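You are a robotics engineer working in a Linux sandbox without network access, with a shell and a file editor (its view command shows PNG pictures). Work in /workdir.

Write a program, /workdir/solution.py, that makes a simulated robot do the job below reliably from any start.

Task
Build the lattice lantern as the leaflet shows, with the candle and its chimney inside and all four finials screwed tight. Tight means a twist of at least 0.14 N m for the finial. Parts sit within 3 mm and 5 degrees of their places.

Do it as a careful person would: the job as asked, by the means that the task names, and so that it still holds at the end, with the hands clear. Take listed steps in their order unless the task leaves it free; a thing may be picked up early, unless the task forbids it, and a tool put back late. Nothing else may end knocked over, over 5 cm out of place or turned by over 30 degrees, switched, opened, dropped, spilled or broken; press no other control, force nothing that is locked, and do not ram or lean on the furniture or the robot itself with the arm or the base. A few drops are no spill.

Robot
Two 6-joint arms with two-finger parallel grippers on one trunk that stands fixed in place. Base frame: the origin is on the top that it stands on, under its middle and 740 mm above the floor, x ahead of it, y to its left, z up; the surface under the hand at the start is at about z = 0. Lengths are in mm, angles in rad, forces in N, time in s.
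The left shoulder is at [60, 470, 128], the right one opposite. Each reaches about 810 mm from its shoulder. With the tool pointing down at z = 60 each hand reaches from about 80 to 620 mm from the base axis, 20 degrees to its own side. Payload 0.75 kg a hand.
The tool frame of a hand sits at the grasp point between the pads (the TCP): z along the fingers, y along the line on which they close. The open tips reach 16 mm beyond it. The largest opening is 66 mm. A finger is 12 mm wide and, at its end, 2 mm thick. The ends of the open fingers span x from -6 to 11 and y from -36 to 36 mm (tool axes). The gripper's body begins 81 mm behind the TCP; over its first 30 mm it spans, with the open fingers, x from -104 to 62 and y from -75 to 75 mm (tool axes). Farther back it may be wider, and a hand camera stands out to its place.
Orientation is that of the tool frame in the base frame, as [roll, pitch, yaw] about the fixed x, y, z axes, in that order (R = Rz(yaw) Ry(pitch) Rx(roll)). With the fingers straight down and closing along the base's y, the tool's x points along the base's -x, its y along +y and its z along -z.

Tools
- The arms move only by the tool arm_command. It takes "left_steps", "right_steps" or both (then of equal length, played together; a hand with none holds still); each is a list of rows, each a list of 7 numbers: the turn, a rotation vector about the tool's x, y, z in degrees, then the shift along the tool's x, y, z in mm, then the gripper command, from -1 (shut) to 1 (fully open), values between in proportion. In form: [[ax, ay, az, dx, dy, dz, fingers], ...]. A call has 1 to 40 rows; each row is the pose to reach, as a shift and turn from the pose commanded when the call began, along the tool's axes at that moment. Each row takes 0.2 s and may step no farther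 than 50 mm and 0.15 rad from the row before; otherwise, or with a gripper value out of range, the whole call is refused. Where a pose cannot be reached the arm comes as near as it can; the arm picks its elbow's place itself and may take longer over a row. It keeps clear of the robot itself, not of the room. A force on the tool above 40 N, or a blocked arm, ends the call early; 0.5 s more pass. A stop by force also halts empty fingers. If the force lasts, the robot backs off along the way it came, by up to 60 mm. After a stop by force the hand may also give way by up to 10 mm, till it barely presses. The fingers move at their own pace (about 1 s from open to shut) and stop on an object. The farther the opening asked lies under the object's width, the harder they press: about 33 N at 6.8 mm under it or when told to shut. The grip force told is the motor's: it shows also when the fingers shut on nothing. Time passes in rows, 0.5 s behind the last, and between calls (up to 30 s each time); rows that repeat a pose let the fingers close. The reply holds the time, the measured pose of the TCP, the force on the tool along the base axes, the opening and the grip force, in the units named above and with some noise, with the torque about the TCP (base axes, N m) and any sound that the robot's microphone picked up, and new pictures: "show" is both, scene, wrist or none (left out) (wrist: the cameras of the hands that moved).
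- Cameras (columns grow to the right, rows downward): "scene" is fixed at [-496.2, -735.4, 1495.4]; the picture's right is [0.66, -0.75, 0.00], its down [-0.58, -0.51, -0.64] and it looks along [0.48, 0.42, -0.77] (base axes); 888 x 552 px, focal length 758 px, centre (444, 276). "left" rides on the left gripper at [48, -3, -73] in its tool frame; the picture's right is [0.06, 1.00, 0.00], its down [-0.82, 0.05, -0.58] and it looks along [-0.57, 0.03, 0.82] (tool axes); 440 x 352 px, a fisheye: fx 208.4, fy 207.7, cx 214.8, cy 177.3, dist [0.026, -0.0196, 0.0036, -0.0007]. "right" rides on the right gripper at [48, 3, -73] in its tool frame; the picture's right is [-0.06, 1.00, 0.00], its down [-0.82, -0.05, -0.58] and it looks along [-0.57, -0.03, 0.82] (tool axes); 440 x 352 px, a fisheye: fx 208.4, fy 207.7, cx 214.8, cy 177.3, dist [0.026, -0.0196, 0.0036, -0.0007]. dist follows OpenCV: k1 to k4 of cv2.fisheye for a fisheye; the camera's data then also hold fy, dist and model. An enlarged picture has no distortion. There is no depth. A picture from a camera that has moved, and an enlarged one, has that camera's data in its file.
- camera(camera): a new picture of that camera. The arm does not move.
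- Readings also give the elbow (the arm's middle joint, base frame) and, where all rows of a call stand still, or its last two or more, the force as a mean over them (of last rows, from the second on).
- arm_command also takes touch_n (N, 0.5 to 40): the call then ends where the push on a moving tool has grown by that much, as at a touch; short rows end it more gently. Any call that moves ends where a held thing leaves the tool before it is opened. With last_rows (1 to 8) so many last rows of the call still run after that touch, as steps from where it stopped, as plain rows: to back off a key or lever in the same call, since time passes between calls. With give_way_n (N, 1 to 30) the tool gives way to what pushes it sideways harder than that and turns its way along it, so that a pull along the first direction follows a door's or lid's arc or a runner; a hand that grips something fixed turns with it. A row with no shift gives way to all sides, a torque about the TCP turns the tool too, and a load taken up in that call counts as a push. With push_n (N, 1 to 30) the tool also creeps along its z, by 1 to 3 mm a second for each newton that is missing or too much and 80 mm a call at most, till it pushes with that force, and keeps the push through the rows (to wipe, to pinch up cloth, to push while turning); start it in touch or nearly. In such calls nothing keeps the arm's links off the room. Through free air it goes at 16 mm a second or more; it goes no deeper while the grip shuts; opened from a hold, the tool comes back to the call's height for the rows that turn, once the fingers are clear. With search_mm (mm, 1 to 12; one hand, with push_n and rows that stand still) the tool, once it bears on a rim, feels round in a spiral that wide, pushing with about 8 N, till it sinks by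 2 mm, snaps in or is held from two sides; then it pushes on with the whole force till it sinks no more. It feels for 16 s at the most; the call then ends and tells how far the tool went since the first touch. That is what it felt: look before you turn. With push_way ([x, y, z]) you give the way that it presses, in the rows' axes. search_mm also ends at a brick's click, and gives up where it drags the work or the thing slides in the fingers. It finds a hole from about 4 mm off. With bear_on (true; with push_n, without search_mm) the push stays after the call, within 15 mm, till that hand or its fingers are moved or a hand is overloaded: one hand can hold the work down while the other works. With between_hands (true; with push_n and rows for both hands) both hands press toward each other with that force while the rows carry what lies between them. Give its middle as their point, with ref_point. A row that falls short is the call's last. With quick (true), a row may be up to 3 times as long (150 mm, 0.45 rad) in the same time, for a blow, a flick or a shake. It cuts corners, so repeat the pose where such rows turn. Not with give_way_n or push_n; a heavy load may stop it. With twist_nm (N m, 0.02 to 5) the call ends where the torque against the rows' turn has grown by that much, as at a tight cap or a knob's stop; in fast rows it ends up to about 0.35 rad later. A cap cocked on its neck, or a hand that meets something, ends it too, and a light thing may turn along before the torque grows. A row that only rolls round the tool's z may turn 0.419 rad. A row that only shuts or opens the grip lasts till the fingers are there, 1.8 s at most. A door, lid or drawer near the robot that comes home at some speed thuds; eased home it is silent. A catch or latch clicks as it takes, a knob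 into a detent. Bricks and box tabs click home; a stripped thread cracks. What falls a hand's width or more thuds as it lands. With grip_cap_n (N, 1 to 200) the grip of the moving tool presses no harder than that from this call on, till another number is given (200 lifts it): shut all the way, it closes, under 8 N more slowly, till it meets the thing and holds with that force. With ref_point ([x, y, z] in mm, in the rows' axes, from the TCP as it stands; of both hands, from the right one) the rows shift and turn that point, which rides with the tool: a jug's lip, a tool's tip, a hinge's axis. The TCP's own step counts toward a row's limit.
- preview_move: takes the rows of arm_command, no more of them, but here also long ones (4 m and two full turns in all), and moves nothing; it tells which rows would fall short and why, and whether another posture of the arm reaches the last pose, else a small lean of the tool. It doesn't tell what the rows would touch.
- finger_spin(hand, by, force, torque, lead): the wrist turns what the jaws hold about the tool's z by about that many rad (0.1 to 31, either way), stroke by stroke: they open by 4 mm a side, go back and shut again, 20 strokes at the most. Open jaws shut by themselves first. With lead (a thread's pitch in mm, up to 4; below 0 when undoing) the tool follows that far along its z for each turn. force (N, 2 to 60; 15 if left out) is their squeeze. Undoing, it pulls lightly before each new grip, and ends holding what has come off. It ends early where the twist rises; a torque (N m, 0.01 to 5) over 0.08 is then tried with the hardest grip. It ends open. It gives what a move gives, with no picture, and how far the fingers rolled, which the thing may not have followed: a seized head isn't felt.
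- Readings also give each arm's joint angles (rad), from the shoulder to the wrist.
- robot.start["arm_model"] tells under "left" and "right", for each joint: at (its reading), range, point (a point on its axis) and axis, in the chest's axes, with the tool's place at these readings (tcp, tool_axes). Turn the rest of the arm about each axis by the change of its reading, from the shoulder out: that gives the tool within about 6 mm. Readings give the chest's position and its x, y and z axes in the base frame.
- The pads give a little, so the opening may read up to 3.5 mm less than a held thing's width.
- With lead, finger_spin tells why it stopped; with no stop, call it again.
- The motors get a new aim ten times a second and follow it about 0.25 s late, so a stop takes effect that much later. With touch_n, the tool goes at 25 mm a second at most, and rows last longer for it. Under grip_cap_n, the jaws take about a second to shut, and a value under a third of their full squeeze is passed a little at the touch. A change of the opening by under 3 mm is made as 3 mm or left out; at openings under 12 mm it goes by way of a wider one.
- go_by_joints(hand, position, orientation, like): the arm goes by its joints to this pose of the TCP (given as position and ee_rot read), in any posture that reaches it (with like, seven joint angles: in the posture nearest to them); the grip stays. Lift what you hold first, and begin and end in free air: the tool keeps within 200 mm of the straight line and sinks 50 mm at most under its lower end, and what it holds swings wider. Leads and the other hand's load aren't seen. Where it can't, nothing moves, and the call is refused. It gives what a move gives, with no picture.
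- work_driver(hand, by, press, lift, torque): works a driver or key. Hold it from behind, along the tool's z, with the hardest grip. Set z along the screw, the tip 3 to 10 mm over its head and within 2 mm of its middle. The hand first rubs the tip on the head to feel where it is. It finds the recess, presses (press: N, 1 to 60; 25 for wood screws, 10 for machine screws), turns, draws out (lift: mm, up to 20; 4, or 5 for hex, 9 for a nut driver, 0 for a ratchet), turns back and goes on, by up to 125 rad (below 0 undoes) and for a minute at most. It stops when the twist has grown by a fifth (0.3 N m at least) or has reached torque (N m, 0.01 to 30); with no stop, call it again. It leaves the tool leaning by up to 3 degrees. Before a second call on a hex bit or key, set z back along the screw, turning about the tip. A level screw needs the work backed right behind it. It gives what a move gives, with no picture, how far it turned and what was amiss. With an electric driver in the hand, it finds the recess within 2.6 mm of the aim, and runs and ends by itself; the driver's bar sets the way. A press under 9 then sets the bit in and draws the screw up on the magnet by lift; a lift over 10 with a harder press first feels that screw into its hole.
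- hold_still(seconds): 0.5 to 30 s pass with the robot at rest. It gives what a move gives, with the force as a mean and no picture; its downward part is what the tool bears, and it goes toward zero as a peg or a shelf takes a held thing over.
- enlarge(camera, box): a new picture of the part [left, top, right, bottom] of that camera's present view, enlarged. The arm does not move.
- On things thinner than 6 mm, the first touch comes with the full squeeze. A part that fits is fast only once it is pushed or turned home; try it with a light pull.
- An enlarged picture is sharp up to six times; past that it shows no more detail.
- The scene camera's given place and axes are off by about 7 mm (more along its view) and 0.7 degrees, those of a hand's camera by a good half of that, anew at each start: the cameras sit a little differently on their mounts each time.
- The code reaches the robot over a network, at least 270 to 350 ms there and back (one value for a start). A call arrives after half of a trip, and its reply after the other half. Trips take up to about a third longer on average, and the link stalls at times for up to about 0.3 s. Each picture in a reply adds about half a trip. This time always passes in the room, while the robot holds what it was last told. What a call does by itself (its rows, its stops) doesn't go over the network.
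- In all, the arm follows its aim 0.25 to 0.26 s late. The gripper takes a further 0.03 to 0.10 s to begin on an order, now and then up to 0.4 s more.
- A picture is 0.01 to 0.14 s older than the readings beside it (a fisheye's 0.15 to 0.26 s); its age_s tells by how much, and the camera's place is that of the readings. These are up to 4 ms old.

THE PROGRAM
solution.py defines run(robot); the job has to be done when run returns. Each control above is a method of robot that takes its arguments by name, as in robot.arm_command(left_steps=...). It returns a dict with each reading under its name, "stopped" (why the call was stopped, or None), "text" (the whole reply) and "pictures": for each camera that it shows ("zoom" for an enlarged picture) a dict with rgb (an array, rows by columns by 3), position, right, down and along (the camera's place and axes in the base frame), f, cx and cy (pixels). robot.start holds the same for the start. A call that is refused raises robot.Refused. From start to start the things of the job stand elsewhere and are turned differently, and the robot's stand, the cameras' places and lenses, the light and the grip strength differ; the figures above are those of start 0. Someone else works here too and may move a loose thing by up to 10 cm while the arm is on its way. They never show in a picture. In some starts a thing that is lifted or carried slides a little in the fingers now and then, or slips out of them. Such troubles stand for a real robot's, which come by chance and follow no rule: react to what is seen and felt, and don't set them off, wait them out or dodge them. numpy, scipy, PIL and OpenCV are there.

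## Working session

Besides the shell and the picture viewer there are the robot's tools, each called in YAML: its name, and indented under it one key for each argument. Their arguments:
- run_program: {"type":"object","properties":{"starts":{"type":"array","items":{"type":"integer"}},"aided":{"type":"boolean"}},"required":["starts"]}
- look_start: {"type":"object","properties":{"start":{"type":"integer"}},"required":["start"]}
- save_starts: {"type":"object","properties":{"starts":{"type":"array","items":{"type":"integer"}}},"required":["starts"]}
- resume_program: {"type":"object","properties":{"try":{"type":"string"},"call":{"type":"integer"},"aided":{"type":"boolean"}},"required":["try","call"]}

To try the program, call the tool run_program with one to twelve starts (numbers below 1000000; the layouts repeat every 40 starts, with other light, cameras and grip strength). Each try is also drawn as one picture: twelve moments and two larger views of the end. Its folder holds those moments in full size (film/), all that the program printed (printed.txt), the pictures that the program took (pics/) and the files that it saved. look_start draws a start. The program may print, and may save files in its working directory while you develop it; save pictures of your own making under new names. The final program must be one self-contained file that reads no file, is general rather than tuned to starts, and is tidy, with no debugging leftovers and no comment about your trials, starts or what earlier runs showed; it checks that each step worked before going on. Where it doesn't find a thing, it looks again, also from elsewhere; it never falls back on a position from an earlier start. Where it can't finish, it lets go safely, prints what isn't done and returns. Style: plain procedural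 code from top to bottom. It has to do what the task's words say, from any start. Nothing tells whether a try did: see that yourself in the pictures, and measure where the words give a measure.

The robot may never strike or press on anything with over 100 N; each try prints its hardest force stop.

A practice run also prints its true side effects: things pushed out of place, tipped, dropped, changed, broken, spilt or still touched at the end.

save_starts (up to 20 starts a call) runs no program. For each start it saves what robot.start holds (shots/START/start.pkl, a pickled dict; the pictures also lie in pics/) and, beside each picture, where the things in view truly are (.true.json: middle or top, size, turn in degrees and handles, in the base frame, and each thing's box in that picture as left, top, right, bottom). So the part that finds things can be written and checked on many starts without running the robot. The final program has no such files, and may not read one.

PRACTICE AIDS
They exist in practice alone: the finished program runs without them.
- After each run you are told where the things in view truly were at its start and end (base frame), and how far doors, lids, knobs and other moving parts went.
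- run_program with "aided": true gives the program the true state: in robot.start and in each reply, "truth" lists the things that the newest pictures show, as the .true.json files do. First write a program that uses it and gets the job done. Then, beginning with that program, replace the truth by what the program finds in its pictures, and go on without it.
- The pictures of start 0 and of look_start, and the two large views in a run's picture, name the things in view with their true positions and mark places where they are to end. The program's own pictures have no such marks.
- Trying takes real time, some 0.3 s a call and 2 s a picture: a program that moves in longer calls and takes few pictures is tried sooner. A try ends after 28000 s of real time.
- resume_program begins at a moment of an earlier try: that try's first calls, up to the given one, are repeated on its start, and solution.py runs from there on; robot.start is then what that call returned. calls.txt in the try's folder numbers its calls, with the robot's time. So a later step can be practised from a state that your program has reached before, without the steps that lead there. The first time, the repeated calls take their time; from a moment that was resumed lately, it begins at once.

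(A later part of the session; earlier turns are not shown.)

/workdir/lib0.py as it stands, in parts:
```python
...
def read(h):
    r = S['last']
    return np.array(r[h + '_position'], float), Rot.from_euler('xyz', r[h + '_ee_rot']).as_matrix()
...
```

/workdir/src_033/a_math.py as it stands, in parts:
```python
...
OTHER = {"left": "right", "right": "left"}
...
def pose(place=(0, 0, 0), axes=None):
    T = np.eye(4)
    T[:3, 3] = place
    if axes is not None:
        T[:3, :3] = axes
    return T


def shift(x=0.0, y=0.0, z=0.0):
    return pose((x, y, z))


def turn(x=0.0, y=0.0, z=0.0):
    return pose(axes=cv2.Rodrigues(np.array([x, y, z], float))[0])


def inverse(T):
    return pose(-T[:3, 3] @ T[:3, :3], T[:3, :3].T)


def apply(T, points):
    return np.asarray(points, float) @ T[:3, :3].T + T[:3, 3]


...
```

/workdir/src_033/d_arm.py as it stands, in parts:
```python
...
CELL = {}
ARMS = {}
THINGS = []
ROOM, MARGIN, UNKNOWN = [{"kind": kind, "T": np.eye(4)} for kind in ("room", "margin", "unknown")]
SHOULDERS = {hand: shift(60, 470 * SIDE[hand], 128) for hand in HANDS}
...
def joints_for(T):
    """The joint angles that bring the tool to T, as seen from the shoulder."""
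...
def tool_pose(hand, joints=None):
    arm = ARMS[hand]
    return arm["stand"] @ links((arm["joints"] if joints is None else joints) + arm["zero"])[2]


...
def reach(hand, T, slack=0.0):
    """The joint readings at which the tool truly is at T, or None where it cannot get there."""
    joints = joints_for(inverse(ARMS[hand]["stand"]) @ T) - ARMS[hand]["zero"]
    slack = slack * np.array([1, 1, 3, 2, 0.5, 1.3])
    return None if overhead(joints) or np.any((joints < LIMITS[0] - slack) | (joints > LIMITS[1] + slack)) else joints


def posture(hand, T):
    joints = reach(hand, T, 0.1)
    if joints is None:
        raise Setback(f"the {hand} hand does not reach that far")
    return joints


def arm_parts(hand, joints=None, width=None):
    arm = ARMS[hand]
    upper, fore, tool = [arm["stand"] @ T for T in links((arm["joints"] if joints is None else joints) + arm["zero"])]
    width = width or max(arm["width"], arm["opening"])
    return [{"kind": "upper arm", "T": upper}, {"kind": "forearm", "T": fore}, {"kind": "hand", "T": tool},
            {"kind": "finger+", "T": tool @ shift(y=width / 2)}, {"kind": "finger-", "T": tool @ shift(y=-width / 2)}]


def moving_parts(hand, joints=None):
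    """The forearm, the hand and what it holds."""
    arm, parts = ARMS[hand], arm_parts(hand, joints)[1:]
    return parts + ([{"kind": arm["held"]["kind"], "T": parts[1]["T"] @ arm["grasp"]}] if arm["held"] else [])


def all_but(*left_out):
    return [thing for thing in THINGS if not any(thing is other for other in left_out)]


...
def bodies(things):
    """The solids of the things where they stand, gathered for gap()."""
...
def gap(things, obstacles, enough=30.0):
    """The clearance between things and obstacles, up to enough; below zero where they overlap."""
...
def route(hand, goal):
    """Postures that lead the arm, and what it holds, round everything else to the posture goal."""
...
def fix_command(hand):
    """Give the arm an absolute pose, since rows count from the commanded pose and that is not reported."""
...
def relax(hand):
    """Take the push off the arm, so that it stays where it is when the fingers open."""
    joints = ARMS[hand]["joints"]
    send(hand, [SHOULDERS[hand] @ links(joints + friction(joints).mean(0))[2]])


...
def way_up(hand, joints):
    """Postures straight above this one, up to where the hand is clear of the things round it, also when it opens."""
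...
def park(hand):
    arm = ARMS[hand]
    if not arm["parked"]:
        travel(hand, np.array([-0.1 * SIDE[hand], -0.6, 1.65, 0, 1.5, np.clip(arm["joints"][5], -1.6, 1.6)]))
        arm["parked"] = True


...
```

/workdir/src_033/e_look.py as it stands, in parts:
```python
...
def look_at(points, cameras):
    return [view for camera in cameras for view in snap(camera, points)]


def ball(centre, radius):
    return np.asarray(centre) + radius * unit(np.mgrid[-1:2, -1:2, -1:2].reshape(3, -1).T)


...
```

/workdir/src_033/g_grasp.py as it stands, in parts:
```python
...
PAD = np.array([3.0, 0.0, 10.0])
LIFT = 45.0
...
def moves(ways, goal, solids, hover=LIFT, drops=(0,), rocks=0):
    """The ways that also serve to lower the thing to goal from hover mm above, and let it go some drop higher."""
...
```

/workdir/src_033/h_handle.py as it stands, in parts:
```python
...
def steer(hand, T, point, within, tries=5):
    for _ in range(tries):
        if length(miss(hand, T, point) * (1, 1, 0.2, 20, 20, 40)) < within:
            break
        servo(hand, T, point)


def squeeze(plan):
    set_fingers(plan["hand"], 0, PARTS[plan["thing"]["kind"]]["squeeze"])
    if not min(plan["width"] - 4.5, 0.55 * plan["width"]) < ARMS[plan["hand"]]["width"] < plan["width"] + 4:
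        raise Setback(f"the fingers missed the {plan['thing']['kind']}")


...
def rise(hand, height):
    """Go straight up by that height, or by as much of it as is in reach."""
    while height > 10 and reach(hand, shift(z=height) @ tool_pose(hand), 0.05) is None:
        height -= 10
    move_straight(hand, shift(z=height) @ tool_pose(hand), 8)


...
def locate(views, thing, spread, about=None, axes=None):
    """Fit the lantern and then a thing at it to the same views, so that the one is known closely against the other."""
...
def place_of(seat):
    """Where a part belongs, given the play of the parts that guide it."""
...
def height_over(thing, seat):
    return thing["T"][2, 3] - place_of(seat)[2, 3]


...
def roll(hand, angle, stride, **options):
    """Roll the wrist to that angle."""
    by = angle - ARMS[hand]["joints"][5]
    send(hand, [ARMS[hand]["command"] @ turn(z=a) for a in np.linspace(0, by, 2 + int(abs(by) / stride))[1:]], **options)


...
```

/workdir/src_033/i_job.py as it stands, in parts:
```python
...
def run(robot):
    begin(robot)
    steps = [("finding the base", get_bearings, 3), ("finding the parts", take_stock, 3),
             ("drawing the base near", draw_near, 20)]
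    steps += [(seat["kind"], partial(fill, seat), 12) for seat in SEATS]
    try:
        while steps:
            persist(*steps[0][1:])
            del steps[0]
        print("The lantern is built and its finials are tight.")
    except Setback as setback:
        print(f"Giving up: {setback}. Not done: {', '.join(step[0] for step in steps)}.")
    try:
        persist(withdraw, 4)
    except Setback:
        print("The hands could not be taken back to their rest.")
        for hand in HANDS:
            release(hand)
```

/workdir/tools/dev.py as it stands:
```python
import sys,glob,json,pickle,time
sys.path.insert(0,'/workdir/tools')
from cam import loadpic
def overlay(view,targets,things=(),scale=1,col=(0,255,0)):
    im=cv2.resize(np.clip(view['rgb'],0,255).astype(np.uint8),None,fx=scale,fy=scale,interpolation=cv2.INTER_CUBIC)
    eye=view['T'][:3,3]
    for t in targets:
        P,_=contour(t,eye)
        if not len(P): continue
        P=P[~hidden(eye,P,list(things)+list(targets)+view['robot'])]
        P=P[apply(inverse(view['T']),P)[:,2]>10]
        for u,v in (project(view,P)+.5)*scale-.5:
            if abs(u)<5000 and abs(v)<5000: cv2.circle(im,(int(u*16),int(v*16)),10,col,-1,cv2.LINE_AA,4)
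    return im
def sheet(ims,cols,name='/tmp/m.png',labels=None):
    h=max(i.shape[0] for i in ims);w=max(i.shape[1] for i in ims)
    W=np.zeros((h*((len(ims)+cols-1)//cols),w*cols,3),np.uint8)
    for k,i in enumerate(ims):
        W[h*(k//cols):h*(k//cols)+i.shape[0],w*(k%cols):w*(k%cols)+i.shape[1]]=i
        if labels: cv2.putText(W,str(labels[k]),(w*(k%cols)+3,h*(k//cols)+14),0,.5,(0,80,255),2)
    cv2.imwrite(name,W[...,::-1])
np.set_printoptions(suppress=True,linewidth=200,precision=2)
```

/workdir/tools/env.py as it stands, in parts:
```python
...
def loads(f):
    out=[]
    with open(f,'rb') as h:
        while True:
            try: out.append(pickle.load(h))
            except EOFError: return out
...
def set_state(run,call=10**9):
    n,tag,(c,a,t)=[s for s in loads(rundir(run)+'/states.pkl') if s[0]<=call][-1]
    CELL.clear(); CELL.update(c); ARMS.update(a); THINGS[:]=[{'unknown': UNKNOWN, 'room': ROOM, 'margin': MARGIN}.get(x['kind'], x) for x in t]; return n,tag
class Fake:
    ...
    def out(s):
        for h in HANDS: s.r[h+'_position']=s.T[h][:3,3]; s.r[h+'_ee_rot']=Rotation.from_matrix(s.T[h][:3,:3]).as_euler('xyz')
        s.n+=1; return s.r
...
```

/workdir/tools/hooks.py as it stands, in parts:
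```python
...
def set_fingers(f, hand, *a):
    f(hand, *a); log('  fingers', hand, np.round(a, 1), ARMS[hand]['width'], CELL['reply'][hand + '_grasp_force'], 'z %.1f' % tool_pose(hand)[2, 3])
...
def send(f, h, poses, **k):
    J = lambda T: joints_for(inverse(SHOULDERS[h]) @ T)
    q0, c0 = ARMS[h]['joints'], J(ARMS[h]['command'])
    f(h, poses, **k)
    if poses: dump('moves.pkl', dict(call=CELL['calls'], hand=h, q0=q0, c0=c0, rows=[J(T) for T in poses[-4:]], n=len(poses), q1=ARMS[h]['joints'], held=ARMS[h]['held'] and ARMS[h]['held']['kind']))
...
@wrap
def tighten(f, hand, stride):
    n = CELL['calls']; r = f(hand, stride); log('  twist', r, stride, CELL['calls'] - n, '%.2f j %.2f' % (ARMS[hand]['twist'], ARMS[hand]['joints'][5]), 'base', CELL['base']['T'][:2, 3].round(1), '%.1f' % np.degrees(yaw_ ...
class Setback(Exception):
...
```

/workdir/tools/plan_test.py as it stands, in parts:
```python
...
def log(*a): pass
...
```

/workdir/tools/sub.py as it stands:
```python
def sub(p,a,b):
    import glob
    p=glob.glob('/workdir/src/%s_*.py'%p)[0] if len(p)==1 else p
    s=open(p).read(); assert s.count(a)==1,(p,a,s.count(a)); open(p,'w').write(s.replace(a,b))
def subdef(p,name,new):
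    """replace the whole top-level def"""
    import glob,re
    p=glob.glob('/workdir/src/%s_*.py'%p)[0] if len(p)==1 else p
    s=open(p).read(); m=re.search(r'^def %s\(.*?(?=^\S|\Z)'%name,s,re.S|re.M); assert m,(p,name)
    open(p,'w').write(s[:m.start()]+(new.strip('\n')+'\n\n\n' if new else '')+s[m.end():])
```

```bash
cd /workdir && for d in runs/033*; do echo -n "${d#runs/033_}: "; grep -h " twist " $d/dev.txt | awk '$3=="True" || $8<2.6 {printf "%s %s n%s %s j%s | ",substr($3,1,1),substr($4,1,1),$5,$6,$8}'; grep "fingers.*33\]" $d/dev.txt | tail -1 | awk '{print $(NF-2)}'; done; grep -h "CAST base" runs/033*/dev.txt | awk '$1>50 && $1<60' | awk '{print $1,$4,$6}' | tr '\n' ';'
```

```text
start104: T T n4 0.26 j1.63 | T T n5 0.26 j-1.30 | F T n7 0.18 j-1.40 | T T n2 0.25 j-2.78 | T T n5 0.27 j-1.13 | 23.3
start160: F T n7 0.23 j-1.53 | T T n5 0.24 j-2.27 | F T n7 0.21 j-1.70 | T T n4 0.25 j-2.43 | T T n3 0.28 j-0.48 | T T n5 0.28 j-1.08 | 21.5
start161: T T n6 0.25 j-1.03 | F T n7 0.21 j-1.25 | T T n3 0.27 j-2.75 | T T n5 0.29 j1.35 | T T n4 0.25 j-1.59 | 22.1
start162: F T n7 0.19 j-1.35 | T T n3 0.30 j-2.70 | F T n7 0.23 j-1.19 | T T n5 0.24 j-2.72 | F T n7 0.21 j-1.84 | T T n5 0.25 j-2.57 | T T n5 0.25 j-1.69 | 29.4
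start163: F T n7 0.22 j-1.23 | T T n4 0.26 j-2.71 | F T n7 0.19 j-1.45 | T T n3 0.26 j-2.76 | F T n7 0.18 j-1.47 | T T n3 0.25 j-2.75 | T T n5 0.27 j-1.35 | 26.1
start164: T T n4 0.24 j-1.46 | T T n7 0.24 j-1.28 | F T n7 0.19 j-1.28 | T T n3 0.26 j-2.75 | F T n7 0.23 j-1.15 | T T n7 0.26 j-2.64 | 32.8
start165: F T n7 0.21 j-1.42 | T T n2 0.29 j-2.77 | T T n7 0.30 j-1.23 | T T n4 0.25 j-1.42 | T T n6 0.24 j-1.42 | 33.1
start166: F T n7 0.22 j-0.87 | T T n4 0.24 j-2.42 | F T n7 0.15 j-1.26 | T T n5 0.27 j-2.44 | F T n7 0.20 j-1.38 | T T n2 0.24 j-2.77 | T T n6 0.25 j-1.17 | 24.0
start167: T T n7 0.26 j-1.64 | F T n7 0.23 j-1.33 | T T n3 0.28 j-2.74 | T T n4 0.25 j-1.47 | T T n6 0.26 j-1.01 | 31.2
start168: T T n4 0.29 j-1.27 | T T n3 0.25 j-1.10 | T T n5 0.25 j0.03 | T T n6 0.25 j-1.19 | 30.8
start169: T T n4 0.37 j-0.61 | T T n5 0.24 j-1.12 | F T n7 0.23 j-1.16 | T T n4 0.25 j-2.71 | T T n5 0.28 j-1.25 | 33.1
start82: F T n7 0.21 j-1.28 | T T n4 0.24 j-2.72 | T T n7 0.29 j-1.38 | F T n7 0.22 j-1.47 | T T n5 0.26 j-2.69 | T T n7 0.24 j-1.03 | 29.3
52 0.00 0.75;52 0.75 0.75;55 0.00 0.72;55 0.72 0.72;57 0.76 0.76;57 0.76 0.76;51 0.00 0.62;51 0.62 0.62;54 0.00 0.71;54 0.71 0.71;56 0.75 0.75;56 0.75 0.74;52 0.00 0.75;52 0.75 0.75;55 0.00 0.71;55 0.71 0.71;57 0.77 0.77;57 0.77 0.77;53 0.00 0.77;53 0.77 0.77;55 0.76 0.76;55 0.76 0.76;51 0.00 0.72;51 0.72 0.72;54 0.00 0.74;54 0.74 0.74;56 0.77 0.77;56 0.77 0.77;52 0.00 0.72;52 0.72 0.72;54 0.76 0.76;54 0.76 0.76;52 0.00 0.75;52 0.75 0.75;54 0.75 0.75;54 0.75 0.75;51 0.00 0.73;51 0.73 0.73;54 0.00 0.73;54 0.73 0.73;56 0.79 0.79;56 0.79 0.79;52 0.00 0.75;52 0.75 0.75;54 0.80 0.80;54 0.80 0.80;52 0.00 0.66;52 0.66 0.66;54 0.76 0.76;54 0.76 0.76;51 0.00 0.74;51 0.74 0.74;54 0.00 0.78;54 0.78 0.78;56 0.79 0.79;56 0.79 0.79;52 0.00 0.75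;52 0.75 0.75;55 0.00 0.70;55 0.70 0.70;57 0.76 0.76;57 0.76 0.76;
```

```bash
cd /workdir && cat > /tmp/tw2.py <<'E'
exec(open('/workdir/tools/env.py').read())
import re
for d in sorted(glob.glob('/workdir/runs/%s*'%sys.argv[1])):
    R={r['call']:r for r in loads(d+'/reads.pkl')}; M={m['call']:m for m in loads(d+'/moves.pkl')}
    def tw(c,h):
        r=R[c]; T=pose(r[h+'_position'],Rotation.from_euler('xyz',r[h+'_ee_rot']).as_matrix()); return -T[:3,2]@r[h+'_wrist_torque'],joints_for(inverse(SHOULDERS[h])@T)[5],r[h+'_width']
    free={'left':[],'right':[]}; out=[]
    for l in open(d+'/dev.txt'):
        p=l.split()
        if p[1]=='twist':
            c,n=int(p[0]),int(p[4]); h=M[c]['hand']
            if float(p[7])>2.6: free[h]+=[(tw(k,h)[0],1000*(M[k]['rows'][-1][5]-M[k]['q1'][5])) for k in range(c-n+1,c+1)]
            else:
                s=max(k for k in range(c-n+1,c+1) if R[k]['stopped'])
                out.append('  %s j%.2f w%.1f: '%(h[0],*tw(s,h)[1:])+' '.join('%d/%d/%d'%(100*tw(k,h)[0],1000*(M[k]['rows'][-1][5]-M[k]['q1'][5]),1000*(tw(k,h)[1]-tw(s,h)[1])) for k in range(s+1,c+1))+' w%.1f '%tw(c,h)[2]+p[2][0])
    print(os.path.basename(d),[(h[0],np.mean(v,0).round(3).tolist(),np.std(v,0).round(3).tolist()) for h,v in free.items() if v]); print('\n'.join(out))
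E
python3 /tmp/tw2.py 033
```

```text
Traceback (most recent call last):
  File "/tmp/tw2.py", line 12, in <module>
    if float(p[7])>2.6: free[h]+=[(tw(k,h)[0],1000*(M[k]['rows'][-1][5]-M[k]['q1'][5])) for k in range(c-n+1,c+1)]
                                                    ~^^^
KeyError: 888
```

```bash
cd /workdir && sed -i 's/for k in range(c-n+1,c+1)\]$/for k in range(c-n+1,c+1) if k in M]/' /tmp/tw2.py && python3 /tmp/tw2.py 033
```

```text
033_start104 [('l', [0.051, 8.397], [0.021, 2.11]), ('r', [0.059, 7.894], [0.03, 1.87])]
  l j1.63 w19.8: 25/19/0 w19.5 T
  l j-1.35 w19.5: 22/16/3 22/20/19 18/25/34 26/22/57 w19.5 T
  r j-1.50 w19.5: 12/20/0 16/25/14 20/24/35 16/20/59 21/27/72 17/20/99 w19.5 F
  r j-2.78 w20.5: 24/19/0 w20.5 T
  r j-1.19 w19.5: 8/20/0 21/24/15 22/25/34 26/23/56 w19.5 T
033_start160 [('l', [0.047, 7.16], [0.027, 2.606]), ('r', [0.06, 9.644], [0.018, 2.335])]
  l j-1.63 w19.6: 15/16/3 20/20/19 22/27/32 20/24/55 23/25/74 22/23/96 w19.6 F
  l j-2.32 w19.6: 11/21/-1 19/25/14 22/33/26 24/32/47 w19.6 T
  l j-1.80 w19.6: 7/21/-1 15/23/16 13/20/39 20/21/58 19/22/77 20/24/95 w19.6 F
  l j-2.46 w19.6: 14/20/0 22/28/11 24/29/30 w19.6 T
  r j-0.48 w19.6: 27/20/0 w19.6 T
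  r j-1.13 w19.6: 11/21/-1 22/25/14 21/26/33 28/25/54 w19.6 T
033_start161 [('l', [0.041, 7.866], [0.024, 2.265]), ('r', [0.049, 8.325], [0.023, 1.688])]
  l j-1.11 w19.5: 8/19/0 17/28/11 17/24/35 23/23/56 25/20/79 w19.5 T
  l j-1.34 w19.5: 10/20/0 16/25/14 20/27/32 21/29/50 21/32/67 20/28/91 w19.5 F
  l j-2.77 w19.8: 23/19/0 26/25/14 w19.8 T
  r j1.33 w19.8: 20/19/0 29/25/14 w19.8 T
  r j-1.62 w19.5: 12/20/0 22/23/16 25/27/32 w19.5 T
033_start162 [('l', [0.048, 8.316], [0.016, 3.023]), ('r', [0.047, 6.725], [0.019, 2.252])]
  l j-1.44 w19.4: 17/16/3 21/18/21 19/27/32 20/26/53 19/19/80 18/28/91 w19.4 F
  l j-2.71 w20.0: 22/21/-1 30/27/12 w20.0 T
  l j-1.28 w19.4: 13/17/2 19/24/15 20/22/37 18/27/52 21/25/74 22/22/97 w19.4 F
  l j-2.76 w19.4: 12/21/-1 21/31/8 23/33/26 24/34/45 w19.4 T
  r j-1.93 w19.4: 11/17/2 18/25/14 17/22/37 18/27/52 19/27/72 20/22/97 w19.4 F
  r j-2.61 w19.4: 0/20/0 21/28/11 22/37/22 25/33/46 w19.4 T
  r j-1.74 w19.4: 9/20/0 10/24/15 20/25/34 25/31/48 w19.4 T
033_start163 [('l', [0.041, 8.771], [0.022, 2.948]), ('r', [0.044, 7.098], [0.02, 1.972])]
  l j-1.32 w19.5: 11/20/0 18/24/15 18/24/35 15/25/54 22/29/70 22/28/91 w19.5 F
  l j-2.73 w19.5: 11/22/-2 21/31/8 26/36/23 w19.5 T
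  l j-1.54 w19.5: 6/19/0 17/22/17 18/27/32 21/24/55 23/21/78 19/31/88 w19.5 F
  l j-2.78 w20.5: 21/23/-3 25/21/18 w20.4 T
  r j-1.56 w19.5: 11/20/0 15/21/18 16/23/36 21/23/56 21/27/72 17/26/93 w19.5 F
  r j-2.76 w20.7: 12/20/0 25/29/10 w20.7 T
  r j-1.40 w19.5: 11/20/0 23/26/13 22/29/30 26/26/53 w19.5 T
033_start164 [('l', [0.045, 6.672], [0.015, 2.573]), ('r', [0.043, 8.764], [0.02, 2.111])]
  l j-1.49 w19.4: 10/19/0 15/26/13 24/31/28 w19.4 T
  l j-1.38 w19.4: 11/20/0 11/26/13 14/22/37 21/19/60 16/23/76 24/24/95 w19.4 T
  r j-1.38 w19.4: 19/18/1 13/23/16 15/22/37 17/23/56 19/20/79 19/24/95 w19.4 F
  r j-2.76 w19.4: 10/20/0 26/30/9 w19.4 T
  r j-1.24 w19.4: 14/19/0 22/24/15 21/22/37 21/28/51 23/24/75 23/28/91 w19.4 F
  r j-2.72 w19.4: 2/21/-1 21/29/10 23/35/24 20/32/47 23/28/71 25/36/83 w19.4 T
033_start165 [('l', [0.041, 6.724], [0.025, 1.675]), ('r', [0.05, 9.181], [0.013, 1.684])]
  l j-1.52 w19.4: 7/19/0 16/25/14 18/25/34 19/18/61 21/25/74 21/21/98 w19.4 F
  l j-2.77 w20.3: 29/20/0 w20.3 T
  l j-1.32 w19.4: 11/17/2 17/24/15 20/24/35 23/25/54 19/27/72 29/28/91 w19.4 T
  r j-1.45 w19.4: 12/18/1 23/23/16 24/26/33 w19.4 T
  r j-1.50 w19.4: 9/20/0 17/27/12 20/25/34 23/24/55 24/26/73 w19.4 T
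033_start166 [('l', [0.061, 8.424], [0.014, 2.14]), ('r', [0.043, 7.863], [0.018, 3.023])]
  l j-0.96 w19.6: 12/16/3 20/22/17 23/24/35 22/20/59 18/28/71 22/25/94 w19.6 F
  l j-2.45 w19.6: 10/20/0 16/28/11 24/26/33 w19.6 T
  l j-1.36 w21.0: 12/20/0 16/27/12 13/26/33 11/23/56 15/18/81 15/21/98 w21.0 F
  l j-2.50 w19.6: 9/20/0 21/30/9 20/30/29 26/24/55 w19.6 T
  r j-1.48 w19.6: 10/21/-1 21/25/14 19/28/31 20/25/54 22/28/71 19/25/94 w19.6 F
  r j-2.77 w20.4: 24/24/-4 w20.2 T
  r j-1.25 w19.6: 8/20/0 18/20/19 20/23/36 20/23/56 24/24/75 w19.6 T
033_start167 [('l', [0.055, 9.116], [0.015, 3.162]), ('r', [0.048, 8.613], [0.022, 2.211])]
  l j-1.74 w19.5: 8/20/0 19/21/18 19/27/32 23/27/52 21/24/75 25/25/94 w19.5 T
  l j-1.42 w19.5: 11/20/0 18/23/16 20/21/38 19/23/56 19/24/75 23/23/96 w19.5 F
  l j-2.75 w19.5: 19/20/0 27/22/17 w19.5 T
  r j-1.49 w19.5: 12/20/0 20/32/7 24/37/22 w19.5 T
  r j-1.08 w19.5: 15/20/0 20/21/18 19/22/37 22/26/53 25/25/74 w19.5 T
033_start168 [('l', [0.046, 7.614], [0.016, 1.95]), ('r', [0.047, 8.292], [0.027, 2.777])]
  l j-1.30 w19.4: 14/20/0 19/29/10 28/26/33 w19.4 T
  l j-1.11 w19.4: 11/20/0 25/29/10 w19.4 T
  r j0.01 w19.4: 9/21/-1 23/32/7 25/31/28 w19.4 T
  r j-1.26 w19.4: 7/21/-1 16/27/12 22/25/34 20/27/52 25/28/71 w19.4 T
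033_start169 [('l', [0.05, 8.973], [0.018, 1.708]), ('r', [0.063, 8.072], [0.02, 1.795])]
  l j-0.61 w19.3: 11/21/-1 36/35/4 w19.3 T
  l j-1.18 w19.3: 13/23/-3 20/24/15 23/26/33 24/22/57 w19.3 T
  r j-1.25 w19.3: 12/20/0 16/24/15 12/27/32 17/22/57 18/30/69 23/27/92 w19.3 F
  r j-2.74 w19.3: -6/21/-1 22/33/6 25/34/25 w19.3 T
  r j-1.30 w19.3: 9/21/-1 16/25/14 19/26/33 27/27/52 w19.3 T
033_start82 [('l', [0.05, 7.935], [0.028, 1.831]), ('r', [0.054, 7.046], [0.021, 2.659])]
  l j-1.38 w19.5: 9/20/0 12/24/15 15/23/36 18/19/60 17/19/80 20/20/99 w19.5 F
  l j-2.76 w19.5: 21/19/0 23/16/23 24/24/35 w19.5 T
  l j-1.46 w19.5: 8/19/0 17/27/12 17/22/37 21/28/51 22/31/68 29/34/85 w19.5 T
  r j-1.56 w19.5: 12/20/0 14/21/18 18/23/36 14/22/57 19/24/75 22/29/90 w19.8 F
  r j-2.74 w20.8: 12/19/0 22/29/10 23/27/32 26/26/53 w20.8 T
  r j-1.13 w19.5: 6/20/0 15/21/18 18/23/36 19/28/51 18/25/74 24/23/96 w19.5 T
```

```bash
cd /workdir && python3 /tmp/tw2.py 032 2>&1 | head -42; cat > /tmp/fr.py <<'E'
exec(open('/workdir/tools/env.py').read())
for d in sorted(glob.glob('/workdir/runs/033*')):
    R={r['call']:r for r in loads(d+'/reads.pkl')}; o={}
    for m in loads(d+'/moves.pkl'):
        h=m['hand']; r=R[m['call']]; dq=m['q1'][5]-m['q0'][5]
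        if r[h+'_grasp_force']<1 and abs(dq)>0.5 and abs(m['rows'][-1][5]-m['rows'][0][5])>0.02:
            T=Rotation.from_euler('xyz',r[h+'_ee_rot']).as_matrix(); o.setdefault(h[0]+'+-'[int(m['rows'][-1][5]<m['rows'][0][5])],[]).append(-T[:3,2]@r[h+'_wrist_torque'])
    print(os.path.basename(d),{k:(round(float(np.mean(v)),3),round(float(np.std(v)),3),len(v)) for k,v in sorted(o.items())})
E
python3 /tmp/fr.py
```

```text
032_start104 [('l', [0.049, 8.917], [0.022, 1.963]), ('r', [0.049, 9.059], [0.024, 2.961])]
  l j0.70 w19.8: 23/19/0 29/21/18 w19.8 T
  l j-0.18 w19.8: 23/20/0 27/28/11 w19.8 T
  r j-1.24 w19.8: 24/20/0 w19.8 T
  r j-1.48 w19.5: 6/22/-2 23/25/14 29/32/27 w19.8 T
032_start105 [('l', [0.046, 8.46], [0.021, 2.349]), ('r', [0.044, 7.749], [0.019, 2.166])]
  l j-1.31 w19.7: 9/19/0 21/21/18 26/26/33 w19.7 T
  l j-1.77 w19.6: 14/22/-2 26/23/16 w19.6 T
  r j-1.14 w19.7: 10/22/-2 29/35/4 w19.7 T
  r j-1.33 w19.6: 22/19/0 25/22/17 w19.6 T
032_start109 [('l', [0.059, 8.957], [0.02, 2.416]), ('r', [0.048, 9.037], [0.018, 2.24])]
  l j0.53 w19.4: 10/21/-1 31/35/4 w19.4 T
  l j-1.14 w19.4: 13/21/-1 29/33/6 w19.4 T
  r j-1.24 w19.4: 12/20/0 35/33/6 w19.4 T
  r j-1.19 w19.4: 14/20/0 28/30/9 w19.4 T
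032_start134 [('l', [0.055, 8.274], [0.019, 1.865]), ('r', [0.045, 7.353], [0.018, 2.923])]
  l j-1.20 w19.5: 7/21/-1 28/29/10 w19.5 T
  l j-1.15 w19.5: 13/21/-1 27/23/16 w19.5 T
  r j-1.11 w19.5: 11/22/-2 21/26/13 29/25/34 w19.5 T
  r j-1.26 w19.5: 9/20/0 25/22/17 w19.5 T
032_start154 [('l', [0.051, 9.004], [0.021, 1.519]), ('r', [0.063, 8.914], [0.018, 2.177])]
  l j-1.26 w19.6: 11/21/-1 25/27/12 w19.6 T
  l j-1.09 w19.6: 9/20/0 32/32/7 w19.6 T
  r j-1.34 w19.6: 13/20/0 25/26/13 w19.6 T
  r j-1.16 w19.6: 19/22/-2 34/30/9 w19.6 T
032_start155 [('l', [0.05, 7.141], [0.02, 2.572]), ('r', [0.036, 7.764], [0.023, 1.976])]
  l j-0.95 w19.4: 11/21/-1 30/23/16 w19.4 T
  l j-1.16 w19.4: 14/23/-3 28/30/9 w19.4 T
  r j-1.58 w19.4: 10/20/0 25/28/11 w19.4 T
  r j-1.18 w19.4: 12/21/-1 25/33/6 w19.4 T
032_start80 [('l', [0.052, 7.087], [0.013, 1.711]), ('r', [0.063, 10.128], [0.026, 2.039])]
  l j-1.72 w19.5: 11/21/-1 23/31/8 27/32/27 w19.5 T
  l j-1.27 w19.5: 6/21/-1 28/27/12 w19.5 T
  r j-1.30 w19.5: 13/20/0 29/30/9 w19.5 T
  r j-0.59 w19.5: 27/21/-1 w19.5 T
032_start81 [('l', [0.049, 8.223], [0.016, 2.679]), ('r', [0.054, 9.514], [0.023, 2.597])]
  l j-1.59 w19.5: 10/20/0 25/28/11 w19.5 T
  l j-1.14 w19.5: 11/22/-2 21/29/10 24/29/30 w19.5 T
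  r j-1.16 w19.5: 12/20/0 30/32/7 w19.5 T
  r j-1.35 w19.5: 13/20/0 22/28/11 25/29/30 w19.5 T
032_start82 []

033_start104 {'l+': (0.03, 0.052, 20), 'l-': (-0.011, 0.034, 32), 'r+': (0.037, 0.041, 20), 'r-': (-0.019, 0.035, 31)}
033_start160 {'l+': (0.024, 0.033, 14), 'l-': (-0.013, 0.03, 30), 'r+': (0.025, 0.037, 22), 'r-': (-0.029, 0.034, 36)}
033_start161 {'l+': (0.029, 0.06, 19), 'l-': (-0.01, 0.048, 30), 'r+': (0.025, 0.056, 21), 'r-': (-0.033, 0.044, 28)}
033_start162 {'l+': (0.021, 0.034, 18), 'l-': (-0.007, 0.03, 27), 'r+': (0.026, 0.035, 18), 'r-': (-0.035, 0.036, 36)}
033_start163 {'l+': (0.047, 0.045, 16), 'l-': (-0.014, 0.042, 27), 'r+': (0.019, 0.041, 22), 'r-': (-0.021, 0.041, 34)}
033_start164 {'l+': (0.043, 0.046, 16), 'l-': (-0.011, 0.042, 29), 'r+': (0.032, 0.034, 17), 'r-': (-0.0, 0.035, 33)}
033_start165 {'l+': (0.044, 0.061, 11), 'l-': (-0.013, 0.043, 26), 'r+': (0.027, 0.048, 17), 'r-': (-0.021, 0.04, 35)}
033_start166 {'l+': (0.025, 0.04, 16), 'l-': (-0.015, 0.024, 24), 'r+': (0.026, 0.051, 24), 'r-': (-0.017, 0.034, 35)}
033_start167 {'l+': (0.034, 0.051, 13), 'l-': (-0.018, 0.027, 24), 'r+': (0.029, 0.044, 15), 'r-': (-0.022, 0.036, 30)}
033_start168 {'l+': (0.029, 0.039, 17), 'l-': (-0.015, 0.029, 31), 'r+': (0.007, 0.065, 17), 'r-': (-0.02, 0.035, 27)}
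033_start169 {'l+': (0.045, 0.042, 16), 'l-': (-0.013, 0.034, 30), 'r+': (0.032, 0.046, 23), 'r-': (-0.032, 0.039, 38)}
033_start82 {'l+': (0.024, 0.04, 18), 'l-': (-0.006, 0.041, 30), 'r+': (0.018, 0.055, 19), 'r-': (-0.033, 0.036, 37)}
```

```bash
cd /workdir && cat > /tmp/rt.py <<'E'
exec(open('/workdir/tools/env.py').read())
for call in (935,956):
    print(set_state('033_start104',call)); plan=CELL['under way']; hand=plan['hand']
    goal=posture(hand, shift(z=LIFT)@plan['start']@plan['grip']); up=way_up(hand,goal)
    print(hand,'opening',ARMS[hand]['opening'],ARMS[hand]['width'],'start',ARMS[hand]['joints'],'goal',goal,len(up)); g=(up or [goal])[-1]
    print(tool_pose(hand,g).round(2))
    for nm,j in (('start',ARMS[hand]['joints']),('goal',goal),('top',g)):
        print(nm,[(p['kind'],t['kind'],round(gap([p],bodies([t])))) for p in moving_parts(hand,j) for t in THINGS+arm_parts(OTHER[hand]) if gap([p],bodies([t]))<30])
    print('next', reach(hand, shift(z=10) @ tool_pose(hand, g), 0.05), joints_for(inverse(ARMS[hand]['stand'])@shift(z=10) @ tool_pose(hand, g)))
    ok=0;t=time.time()
    for k in range(6):
        CELL['calls']+=1
        try: route(hand,g); ok+=1
        except Setback: pass
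    print(ok,time.time()-t)
E
python3 /tmp/rt.py
```

```text
(935, 'setback')
left opening 35.0 65.6 start [-2.29  0.07  2.01  0.91  1.41  1.48] goal [-1.45  0.68  1.2   0.09  1.81  0.06] 0
[[ -0.05   1.    -0.03 124.88]
 [  0.86   0.06   0.51  60.39]
 [  0.52  -0.    -0.86  63.47]
 [  0.     0.     0.     1.  ]]
start []
goal [('hand', 'room', 29), ('hand', 'margin', 17), ('hand', 'frame', 21), ('hand', 'post', 27), ('hand', 'post', 24), ('finger-', 'room', 28)]
top [('hand', 'room', 29), ('hand', 'margin', 17), ('hand', 'frame', 21), ('hand', 'post', 27), ('hand', 'post', 24), ('finger-', 'room', 28)]
next [-1.45  0.67  1.18  0.09  1.84  0.07] [-1.45  0.67  1.19  0.04  1.83  0.08]
0 17.746875047683716
(956, 'setback')
right opening 35.0 65.9 start [ 0.09 -0.61  1.65  0.    1.5   1.57] goal [ 1.43  0.41  1.65  0.17  0.52 -0.28] 0
[[  0.04  -1.    -0.02 123.8 ]
 [ -0.85  -0.04   0.52  65.54]
 [ -0.52   0.    -0.86  66.32]
 [  0.     0.     0.     1.  ]]
start []
goal [('hand', 'room', 27), ('hand', 'margin', 15), ('hand', 'frame', 22), ('hand', 'post', 28), ('hand', 'post', 26), ('finger+', 'room', 28)]
top [('hand', 'room', 27), ('hand', 'margin', 15), ('hand', 'frame', 22), ('hand', 'post', 28), ('hand', 'post', 26), ('finger+', 'room', 28)]
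next [ 1.43  0.4   1.64  0.16  0.55 -0.27] [ 1.43  0.4   1.64  0.18  0.58 -0.32]
3 13.460864782333374
```

```bash
cd /workdir && cat > /tmp/ed.py <<'E'
exec(open('/workdir/tools/sub.py').read())
subdef('d','way_up','''
def is_in_the_open(hand, joints, things):
    """Whether the hand is clear of the things round it and above it, also when it opens."""
    parts = moving_parts(hand, joints) + arm_parts(hand, joints, 66)[3:]
    return gap([dict(part, T=shift(z=z) @ part["T"]) for part in parts for z in (0, 30)], things) >= 23


def way_up(hand, joints):
    """Postures straight above this one, up to where the hand is in the open."""
    things, path = bodies(all_but(ROOM, MARGIN, ARMS[hand]["held"])), []
    others = bodies([ROOM, MARGIN] + arm_parts(OTHER[hand]))
    while not is_in_the_open(hand, joints, things):
        joints = reach(hand, shift(z=10) @ tool_pose(hand, joints), 0.05)
        if joints is None or gap(arm_parts(hand, joints)[1:], others) < 0:
            break
        path.append(joints)
    return path
''')
subdef('h','tighten','''
def run_down(hand, gently):
    """Roll the wrist on by one stroke. Tells whether the finial stops it by coming snug."""
    try:
        roll(hand, 2.75, 0.047 if gently else 0.14, twist_nm=0.1 if gently else 0.14)
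    except Setback:
        if ARMS[hand]["width"] < 15:
            raise
        return True
    return False


def tighten(hand, twist):
    """Roll the wrist on by small steps. Tells whether three readings in a row show that twist on average."""
    arm, twists = ARMS[hand], [0.0, 0.0]
    for _ in range(20):
        send(hand, [arm["command"] @ turn(z=np.clip(0.3 * (twist + 0.07 - twists[-1]), 0, 0.035))] * 3)
        twists.append(arm["twist"])
        if np.mean(twists[-3:]) > twist:
            return True
    return False
''')
subdef('h','screw','''
def take_hold_anew(plan, angle, height, offset):
    """Open, roll the wrist back to that angle, and grip the finial, about height over its seat, offset mm off the axis."""
    hand, seat, finial = plan["hand"], plan["seat"], plan["thing"]
    set_fingers(hand, 34)
    if ARMS[hand]["adrift"]:
        fix_command(hand)
    if tool_pose(hand)[2, 3] < place_of(seat)[2, 3] + 17.2:
        rise(hand, 8)
    roll(hand, angle, 0.4)
    finial["T"] = place_of(seat) @ shift(z=height)
    locate(look_at(ball(finial["T"][:3, 3], 60), (hand, "scene")), finial, [0.3, 0.3, 1.5, 0, 0, 0])
    upright = turn(z=np.arctan2(*tool_pose(hand)[1::-1, 0])) @ turn(x=np.pi)
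    steer(hand, pose(apply(place_of(seat), (0, 0, 19.6))) @ upright, (offset, 0, 12), 0.6, 4)
    squeeze(plan)


def screw(plan):
    """Run a finial down on the wrist's axis, then tighten it in the middle of the pads, where it cannot roll out.
    The twist to be read leaves room for the wrist's own friction over the 0.14 N m that count as tight."""
    hand, seat = plan["hand"], plan["seat"]
    ARMS[hand]["held"] = None
    relax(hand)
    park(OTHER[hand])
    for stroke in range(12):
        snug = run_down(hand, stroke > 5 or height_over(plan["thing"], seat) < 1.5)
        seat["tight"] = False
        if snug:
            take_hold_anew(plan, (ARMS[hand]["joints"][5] + 2.9) % np.pi - 2.9, 0, PAD[0])
            seat.update(tight=tighten(hand, seat.get("twist", 0.25)), twist=0.22)
            if seat["tight"]:
                return
        take_hold_anew(plan, -2.8, max(0, 4 - 0.7 * stroke), 0.7)
    raise Setback("the finial does not get tight")
''')
sub('/workdir/tools/hooks.py','''def tighten(f, hand, stride):
    n = CELL['calls']; r = f(hand, stride); log(''','''def tighten(f, hand, twist):
    n = CELL['calls']; j = ARMS[hand]['joints'][5]; r = f(hand, twist); log('  TIGHTEN', r, twist, CELL['calls'] - n, '%.2f by %.2f' % (ARMS[hand]['twist'], ARMS[hand]['joints'][5] - j), ARMS[hand]['width']); return r
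@wrap
def run_down(f, hand, stride):
    n = CELL['calls']; r = f(hand, stride); log(''')
E
python3 /tmp/ed.py; python3 /tmp/rt.py; cat tools/plan_test.py
```

```text
(935, 'setback')
left opening 35.0 65.6 start [-2.29  0.07  2.01  0.91  1.41  1.48] goal [-1.45  0.68  1.2   0.09  1.81  0.06] 9
[[ -0.05   1.    -0.03 124.89]
 [  0.86   0.06   0.51  60.36]
 [  0.52  -0.    -0.86 153.48]
 [  0.     0.     0.     1.  ]]
start []
goal [('hand', 'room', 29), ('hand', 'margin', 17), ('hand', 'frame', 21), ('hand', 'post', 27), ('hand', 'post', 24), ('finger-', 'room', 28)]
top [('hand', 'room', 29), ('hand', 'margin', 17), ('hand', 'frame', 27)]
next [-1.45  0.61  0.98  0.1   2.1   0.08] [-1.45  0.61  0.99  0.05  2.09  0.09]
6 1.393425464630127
(956, 'setback')
right opening 35.0 65.9 start [ 0.09 -0.61  1.65  0.    1.5   1.57] goal [ 1.43  0.41  1.65  0.17  0.52 -0.28] 6
[[  0.04  -1.    -0.02 123.8 ]
 [ -0.85  -0.04   0.52  65.56]
 [ -0.52   0.    -0.86 126.33]
 [  0.     0.     0.     1.  ]]
start []
goal [('hand', 'room', 27), ('hand', 'margin', 15), ('hand', 'frame', 22), ('hand', 'post', 28), ('hand', 'post', 26), ('finger+', 'room', 28)]
top [('hand', 'room', 27), ('hand', 'margin', 15), ('hand', 'frame', 23), ('hand', 'post', 29)]
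next [ 1.43  0.32  1.54  0.13  0.72 -0.23] [ 1.43  0.33  1.54  0.15  0.75 -0.28]
6 0.6269969940185547
exec(open('/workdir/tools/det_test.py').read().split("if __name__")[0])
import copy
def log(*a): pass
S0=copy.deepcopy(SEATS)
def world(s):
    set_state('013_start3'); CELL['pulls']=0; SEATS[:]=copy.deepcopy(S0); rnd=np.random.default_rng(s)
    for h in HANDS: ARMS[h].update(stand=SHOULDERS[h],zero=np.zeros(6),parked=True)
    T=truths.load(s%40); p=min([x['centre'] for x in T if x['name']=='grooved post'],key=lambda c:c[1])
    CELL['base']={'kind':'base','T':shift(p[0]-55,p[1]-150,12)}; CELL['board']={'kind':'board','T':shift(p[0]-77,p[1]-150,0)}
    THINGS[:]=[ROOM,MARGIN,CELL['base'],CELL['board'],{'kind':'leaflet','T':shift(p[0]+140,p[1]-265,0)}]
    for x in T:
        g={'kind':NAME[x['name']]}; g['T']=turn(z=np.radians(x['yaw']) if x['tilt']<3 else rnd.uniform(-3,3))@turn(x=np.radians(x['tilt']))
        if 3<=x['tilt']<30 or x['tilt']>115:
            d=np.array(x['centre'][:2])-CELL['board']['T'][:2,3]; e=np.abs(np.abs(d)-(148,375)); n=np.eye(3)[e.argmin()]*np.sign(d[e.argmin()])
            g['T']=turn(*np.cross(UP,n)*np.radians(x['tilt']))@turn(z=np.radians(x['yaw']))
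        g['T']=pose(x['centre']-middle_of(g))@g['T']; THINGS.append(g)
        if g['kind'] in RACKS: THINGS.append({'kind':RACKS[g['kind']][0],'T':g['T']})
    while missing('finial'):
        g={'kind':'finial','T':shift(rnd.uniform(110,480),rnd.uniform(-400,340),11)@turn(z=rnd.uniform(-3,3))@turn(x=1.78)}; g['T'][2,3]+=ground(g['T'][None,:3,3])[0]
        if gap([g],surroundings()[1])>18 and gap([g],surroundings()[0])>-2 and np.ptp(ground(around(g,5)))==0 and min(length((g['T']-SHOULDERS[h])[:2,3]) for h in HANDS)<540: THINGS.append(g)
world0=world
def world(s):
    if isinstance(s,int): return world0(s)
    run,seed=s; n=[x[0] for x in loads(rundir(run)+'/states.pkl') if x[1]=='take_stock'][0]; set_state(run,n); SEATS[:]=copy.deepcopy(S0); rnd=np.random.default_rng(seed+n)
    CELL['calls']+=seed
    for t in THINGS:
        if t['kind'] in MOVABLE: displace([t],middle_of(t),rnd.normal(size=6)*(1,1,.3,0,0,.05))
    if seed>=100:  # someone moves a thing
        t=rnd.choice(loose_things('frame',*MOVABLE)); T=t['T']
        for _ in range(200):
            d=rnd.uniform(40,100)*turn(z=rnd.uniform(-4,4))[:3,0]; t['T']=pose(d)@T; g=ground(around(t,3))
            t['T']=shift(z=g[0]-apply(t['T'],SHAPES[t['kind']]['corners'])[:,2].min())@t['T']
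            if np.ptp(g)==0 and gap([t],surroundings(t)[1])>12 and gap([t],surroundings(t)[0])>-1 and min(length((t['T']-SHOULDERS[h])[:2,3]) for h in HANDS)<540: print('  moved',t['kind'],middle_of(t).round(),end=' '); break
        else: t['T']=T
OUT=[]
def carry_out(plans):
    if not plans: raise Setback('none')
    p=plans[0]; t=p['thing']
    if 'seat' in p:
        t.update(T=p['end'],seat=p['seat']); p['seat']['part']=t; p['seat']['T']=inverse(CELL['base']['T'])@p['end']
        if p['merit']<-35 and t['kind']!='finial' or lean_of(p['start'])>1: OUT.append('%s(%d,%d,%d)'%(t['kind'][:3],p['merit'],p['tilt'],p['drop']))
    elif 'pushed' in p: t['T']=p['pushed']; OUT.append('NUDGE '+t['kind'])
    else:
        t['T']=p['end']; l=lean_of(t['T']); want=np.radians(RESTS[t['kind']][int(l>1)][0]); ax=unit(np.cross(UP,t['T'][:3,2])); m=middle_of(t)
        t['T']=pose(m)@turn(*ax*(want-l))@pose(-m)@t['T']; t['T']=shift(z=ground(m[None])[0]-apply(t['T'],SHAPES[t['kind']]['corners'])[:,2].min())@t['T']
        OUT.append('%s%s%s%d'%(t['kind'][:3] if t['kind']!='finial' else '','_' if lean_of(t['T'])>1 else '>',p['hand'][0],p['tilt']))
def pull(rod,motion):
    if not takings(rod,surroundings()): raise Setback('rod')
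    b=CELL['base']; r=(rod['T']-b['T'])[:3,3]; d=motion[:3,3]; p=rod['T'][:3,3]
    b['T']=motion@pose(p)@turn(z=np.cross(r,d)[2]/16600)@pose(-p)@b['T']; OUT.append('P'); CELL['pulls']+=1
    for t in THINGS:
        while t['kind']=='finial' and gap([t],bodies([b]))<0: t['T']=pose(2*unit(d))@t['T']; OUT[-1]+='!'
if __name__=='__main__':
  for s in eval(sys.argv[1]):
    world(s); OUT[:]=[]; t0=time.time(); seat={'kind':'tow'}
    try:
        for _ in range(20):
            CELL['calls']+=1
            if draw_near(): break
        OUT.append(str(CELL['base']['T'][:2,3].round().astype(int)))
        for seat in SEATS:
            for _ in range(6):
                CELL['calls']+=1
                if 'part' not in seat: carry_out(plans_for(seat))
            if 'part' not in seat: raise Setback('loop')
    except Setback as e: 
        OUT.append('FAIL %s %s'%(seat['kind'],e)); pickle.dump((CELL,ARMS,THINGS),open('/tmp/fail%s.pkl'%(s if isinstance(s,int) else '%s_%d'%s),'wb'))
        for t in THINGS:
            if t['kind']==seat['kind'] and 'seat' not in t: OUT.append('%s ax%s %s'%(middle_of(t).round(),t['T'][:3,2],[(w['hand'],w['tilt'],w['width'],int(w['merit'])) for w in takings(t,surroundings(t))]))
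    print(s,'%ds'%(time.time()-t0),*OUT,flush=True)
```

```bash
cd /workdir && cat > /tmp/ed.py <<'E'
exec(open('/workdir/tools/sub.py').read())
sub('h','''            seat.update(tight=tighten(hand, seat.get("twist", 0.25)), twist=0.22)
            if seat["tight"]:
                return
''','''            seat["tight"] = tighten(hand, 0.22 if "jaws slip" in seat else 0.25)
            if seat["tight"]:
                return
            seat["jaws slip"] = True
''')
sub('i','partial(fill, seat), 12)','partial(fill, seat), 16)')
E
python3 /tmp/ed.py; grep -n '.\{121,\}' src/*.py
```

```text
src/b_shapes.py:71:    "rod": shape([drum(2.6, 110, ROD_TIP, sides=6)], [], [(0, 0, ROD_TIP, 1.6)], lathe([(2.35, 24), (2.35, ROD_TIP - 2)])),
src/b_shapes.py:101:    "board": shape([block(-148, 148, -375, 375, 0, 12)], outline([(147 * a, 374 * b, 12) for a, b in CORNERS]), spacing=8),
src/b_shapes.py:104:                  + [drum(*tier, 60, y, 8) for y in (-470, 470) for tier in ((104, 0, 22), (62, 22, 82), (45, 82, 160))]),
src/b_shapes.py:111:    "hand": shape([block(-20, 20, -75, 75, -96, -68), block(-36, 36, -22, 22, -130, -80), block(36, 62, -12, 12, -90, -69),
src/c_vision.py:108:    offset = np.arange(1 - span, span) + np.clip((after - before) / (2 * np.abs(2 * here - before - after) + 1e-6), -1, 1)
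src/e_look.py:84:        return (min(room - 45, 5 * (room - 30)) / 10 - 6 * hidden(eye, ball(focus, 25), sights).mean() + comfort(joints) / 3
src/e_look.py:172:    seen = base_as_seen(sorted(views, key=lambda view: hidden(eye, contour(base, eye)[0], view["robot"]).sum())[:3], True)
src/f_search.py:84:    columns, rows = [np.clip(moved[..., k].round().astype(np.int32)[cell.ravel()] + pixels[:, k, None].round().astype(np.int32),
src/f_search.py:132:    xs, ys = [along([low], [high], (high - low) / np.ceil((high - low) / size))[:, 0] for low, high in np.transpose(area)]
src/f_search.py:224:        supports = [refit(views, [thing], [freedom([thing], [1, 1, 1, 0.01, 0.01, 0.03], middle_of(thing))], (3, 2, 1.5))
src/f_search.py:267:            guesses = distinct(search("base", [view], [], patches([[200, -200], [500, 200]], 100), resting_turns("base"), 4), 3, 12)
src/g_grasp.py:17:    kind: {"squeeze": squeeze, "turns": turns, "rocks": rocks, "pinches": ways} for kind, squeeze, turns, rocks, ways in (
src/g_grasp.py:100:        rock, raised = turn(y=-np.sign(way["tilt"]) * lean), shift(z=way["width"] / 2 * np.sin(lean) * (1 + lean_of(goal)))
src/h_handle.py:111:    views = look_at(np.vstack([around(thing, 12), ball(apply(place_of(seat), (0, 0, seat["entry"] - 10)), 45)]), CAMERAS)
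src/h_handle.py:122:SEATS = [{"kind": kind, "T": T, "entry": entry, "depth": depth, "hover": hover} for kind, entry, depth, hover, places in (
src/h_handle.py:158:    swings = np.sin(np.pi * k / 23) * np.cos([1.0, 1.0, 0, 0.9, 0.9, 0.7] * k) * np.cos(0.3 * k - np.pi / 2 * np.arange(6))
src/h_handle.py:213:    follow(hand, [posture(hand, shift(*spot) @ tool) for a, b in zip(corners, corners[1:]) for spot in np.linspace(a, b, 7)])
src/h_handle.py:221:    send(hand, [ARMS[hand]["command"] @ turn(z=a) for a in np.linspace(0, by, 2 + int(abs(by) / stride))[1:]], **options)
src/h_handle.py:247:    """Open, roll the wrist back to that angle, and grip the finial, about height over its seat, offset mm off the axis."""
src/i_job.py:18:        return [dict(way, seat=seat, drop=0, end=goal @ turn(z=round(yaw_of(inverse(goal) @ way["start"]) / period) * period))
```

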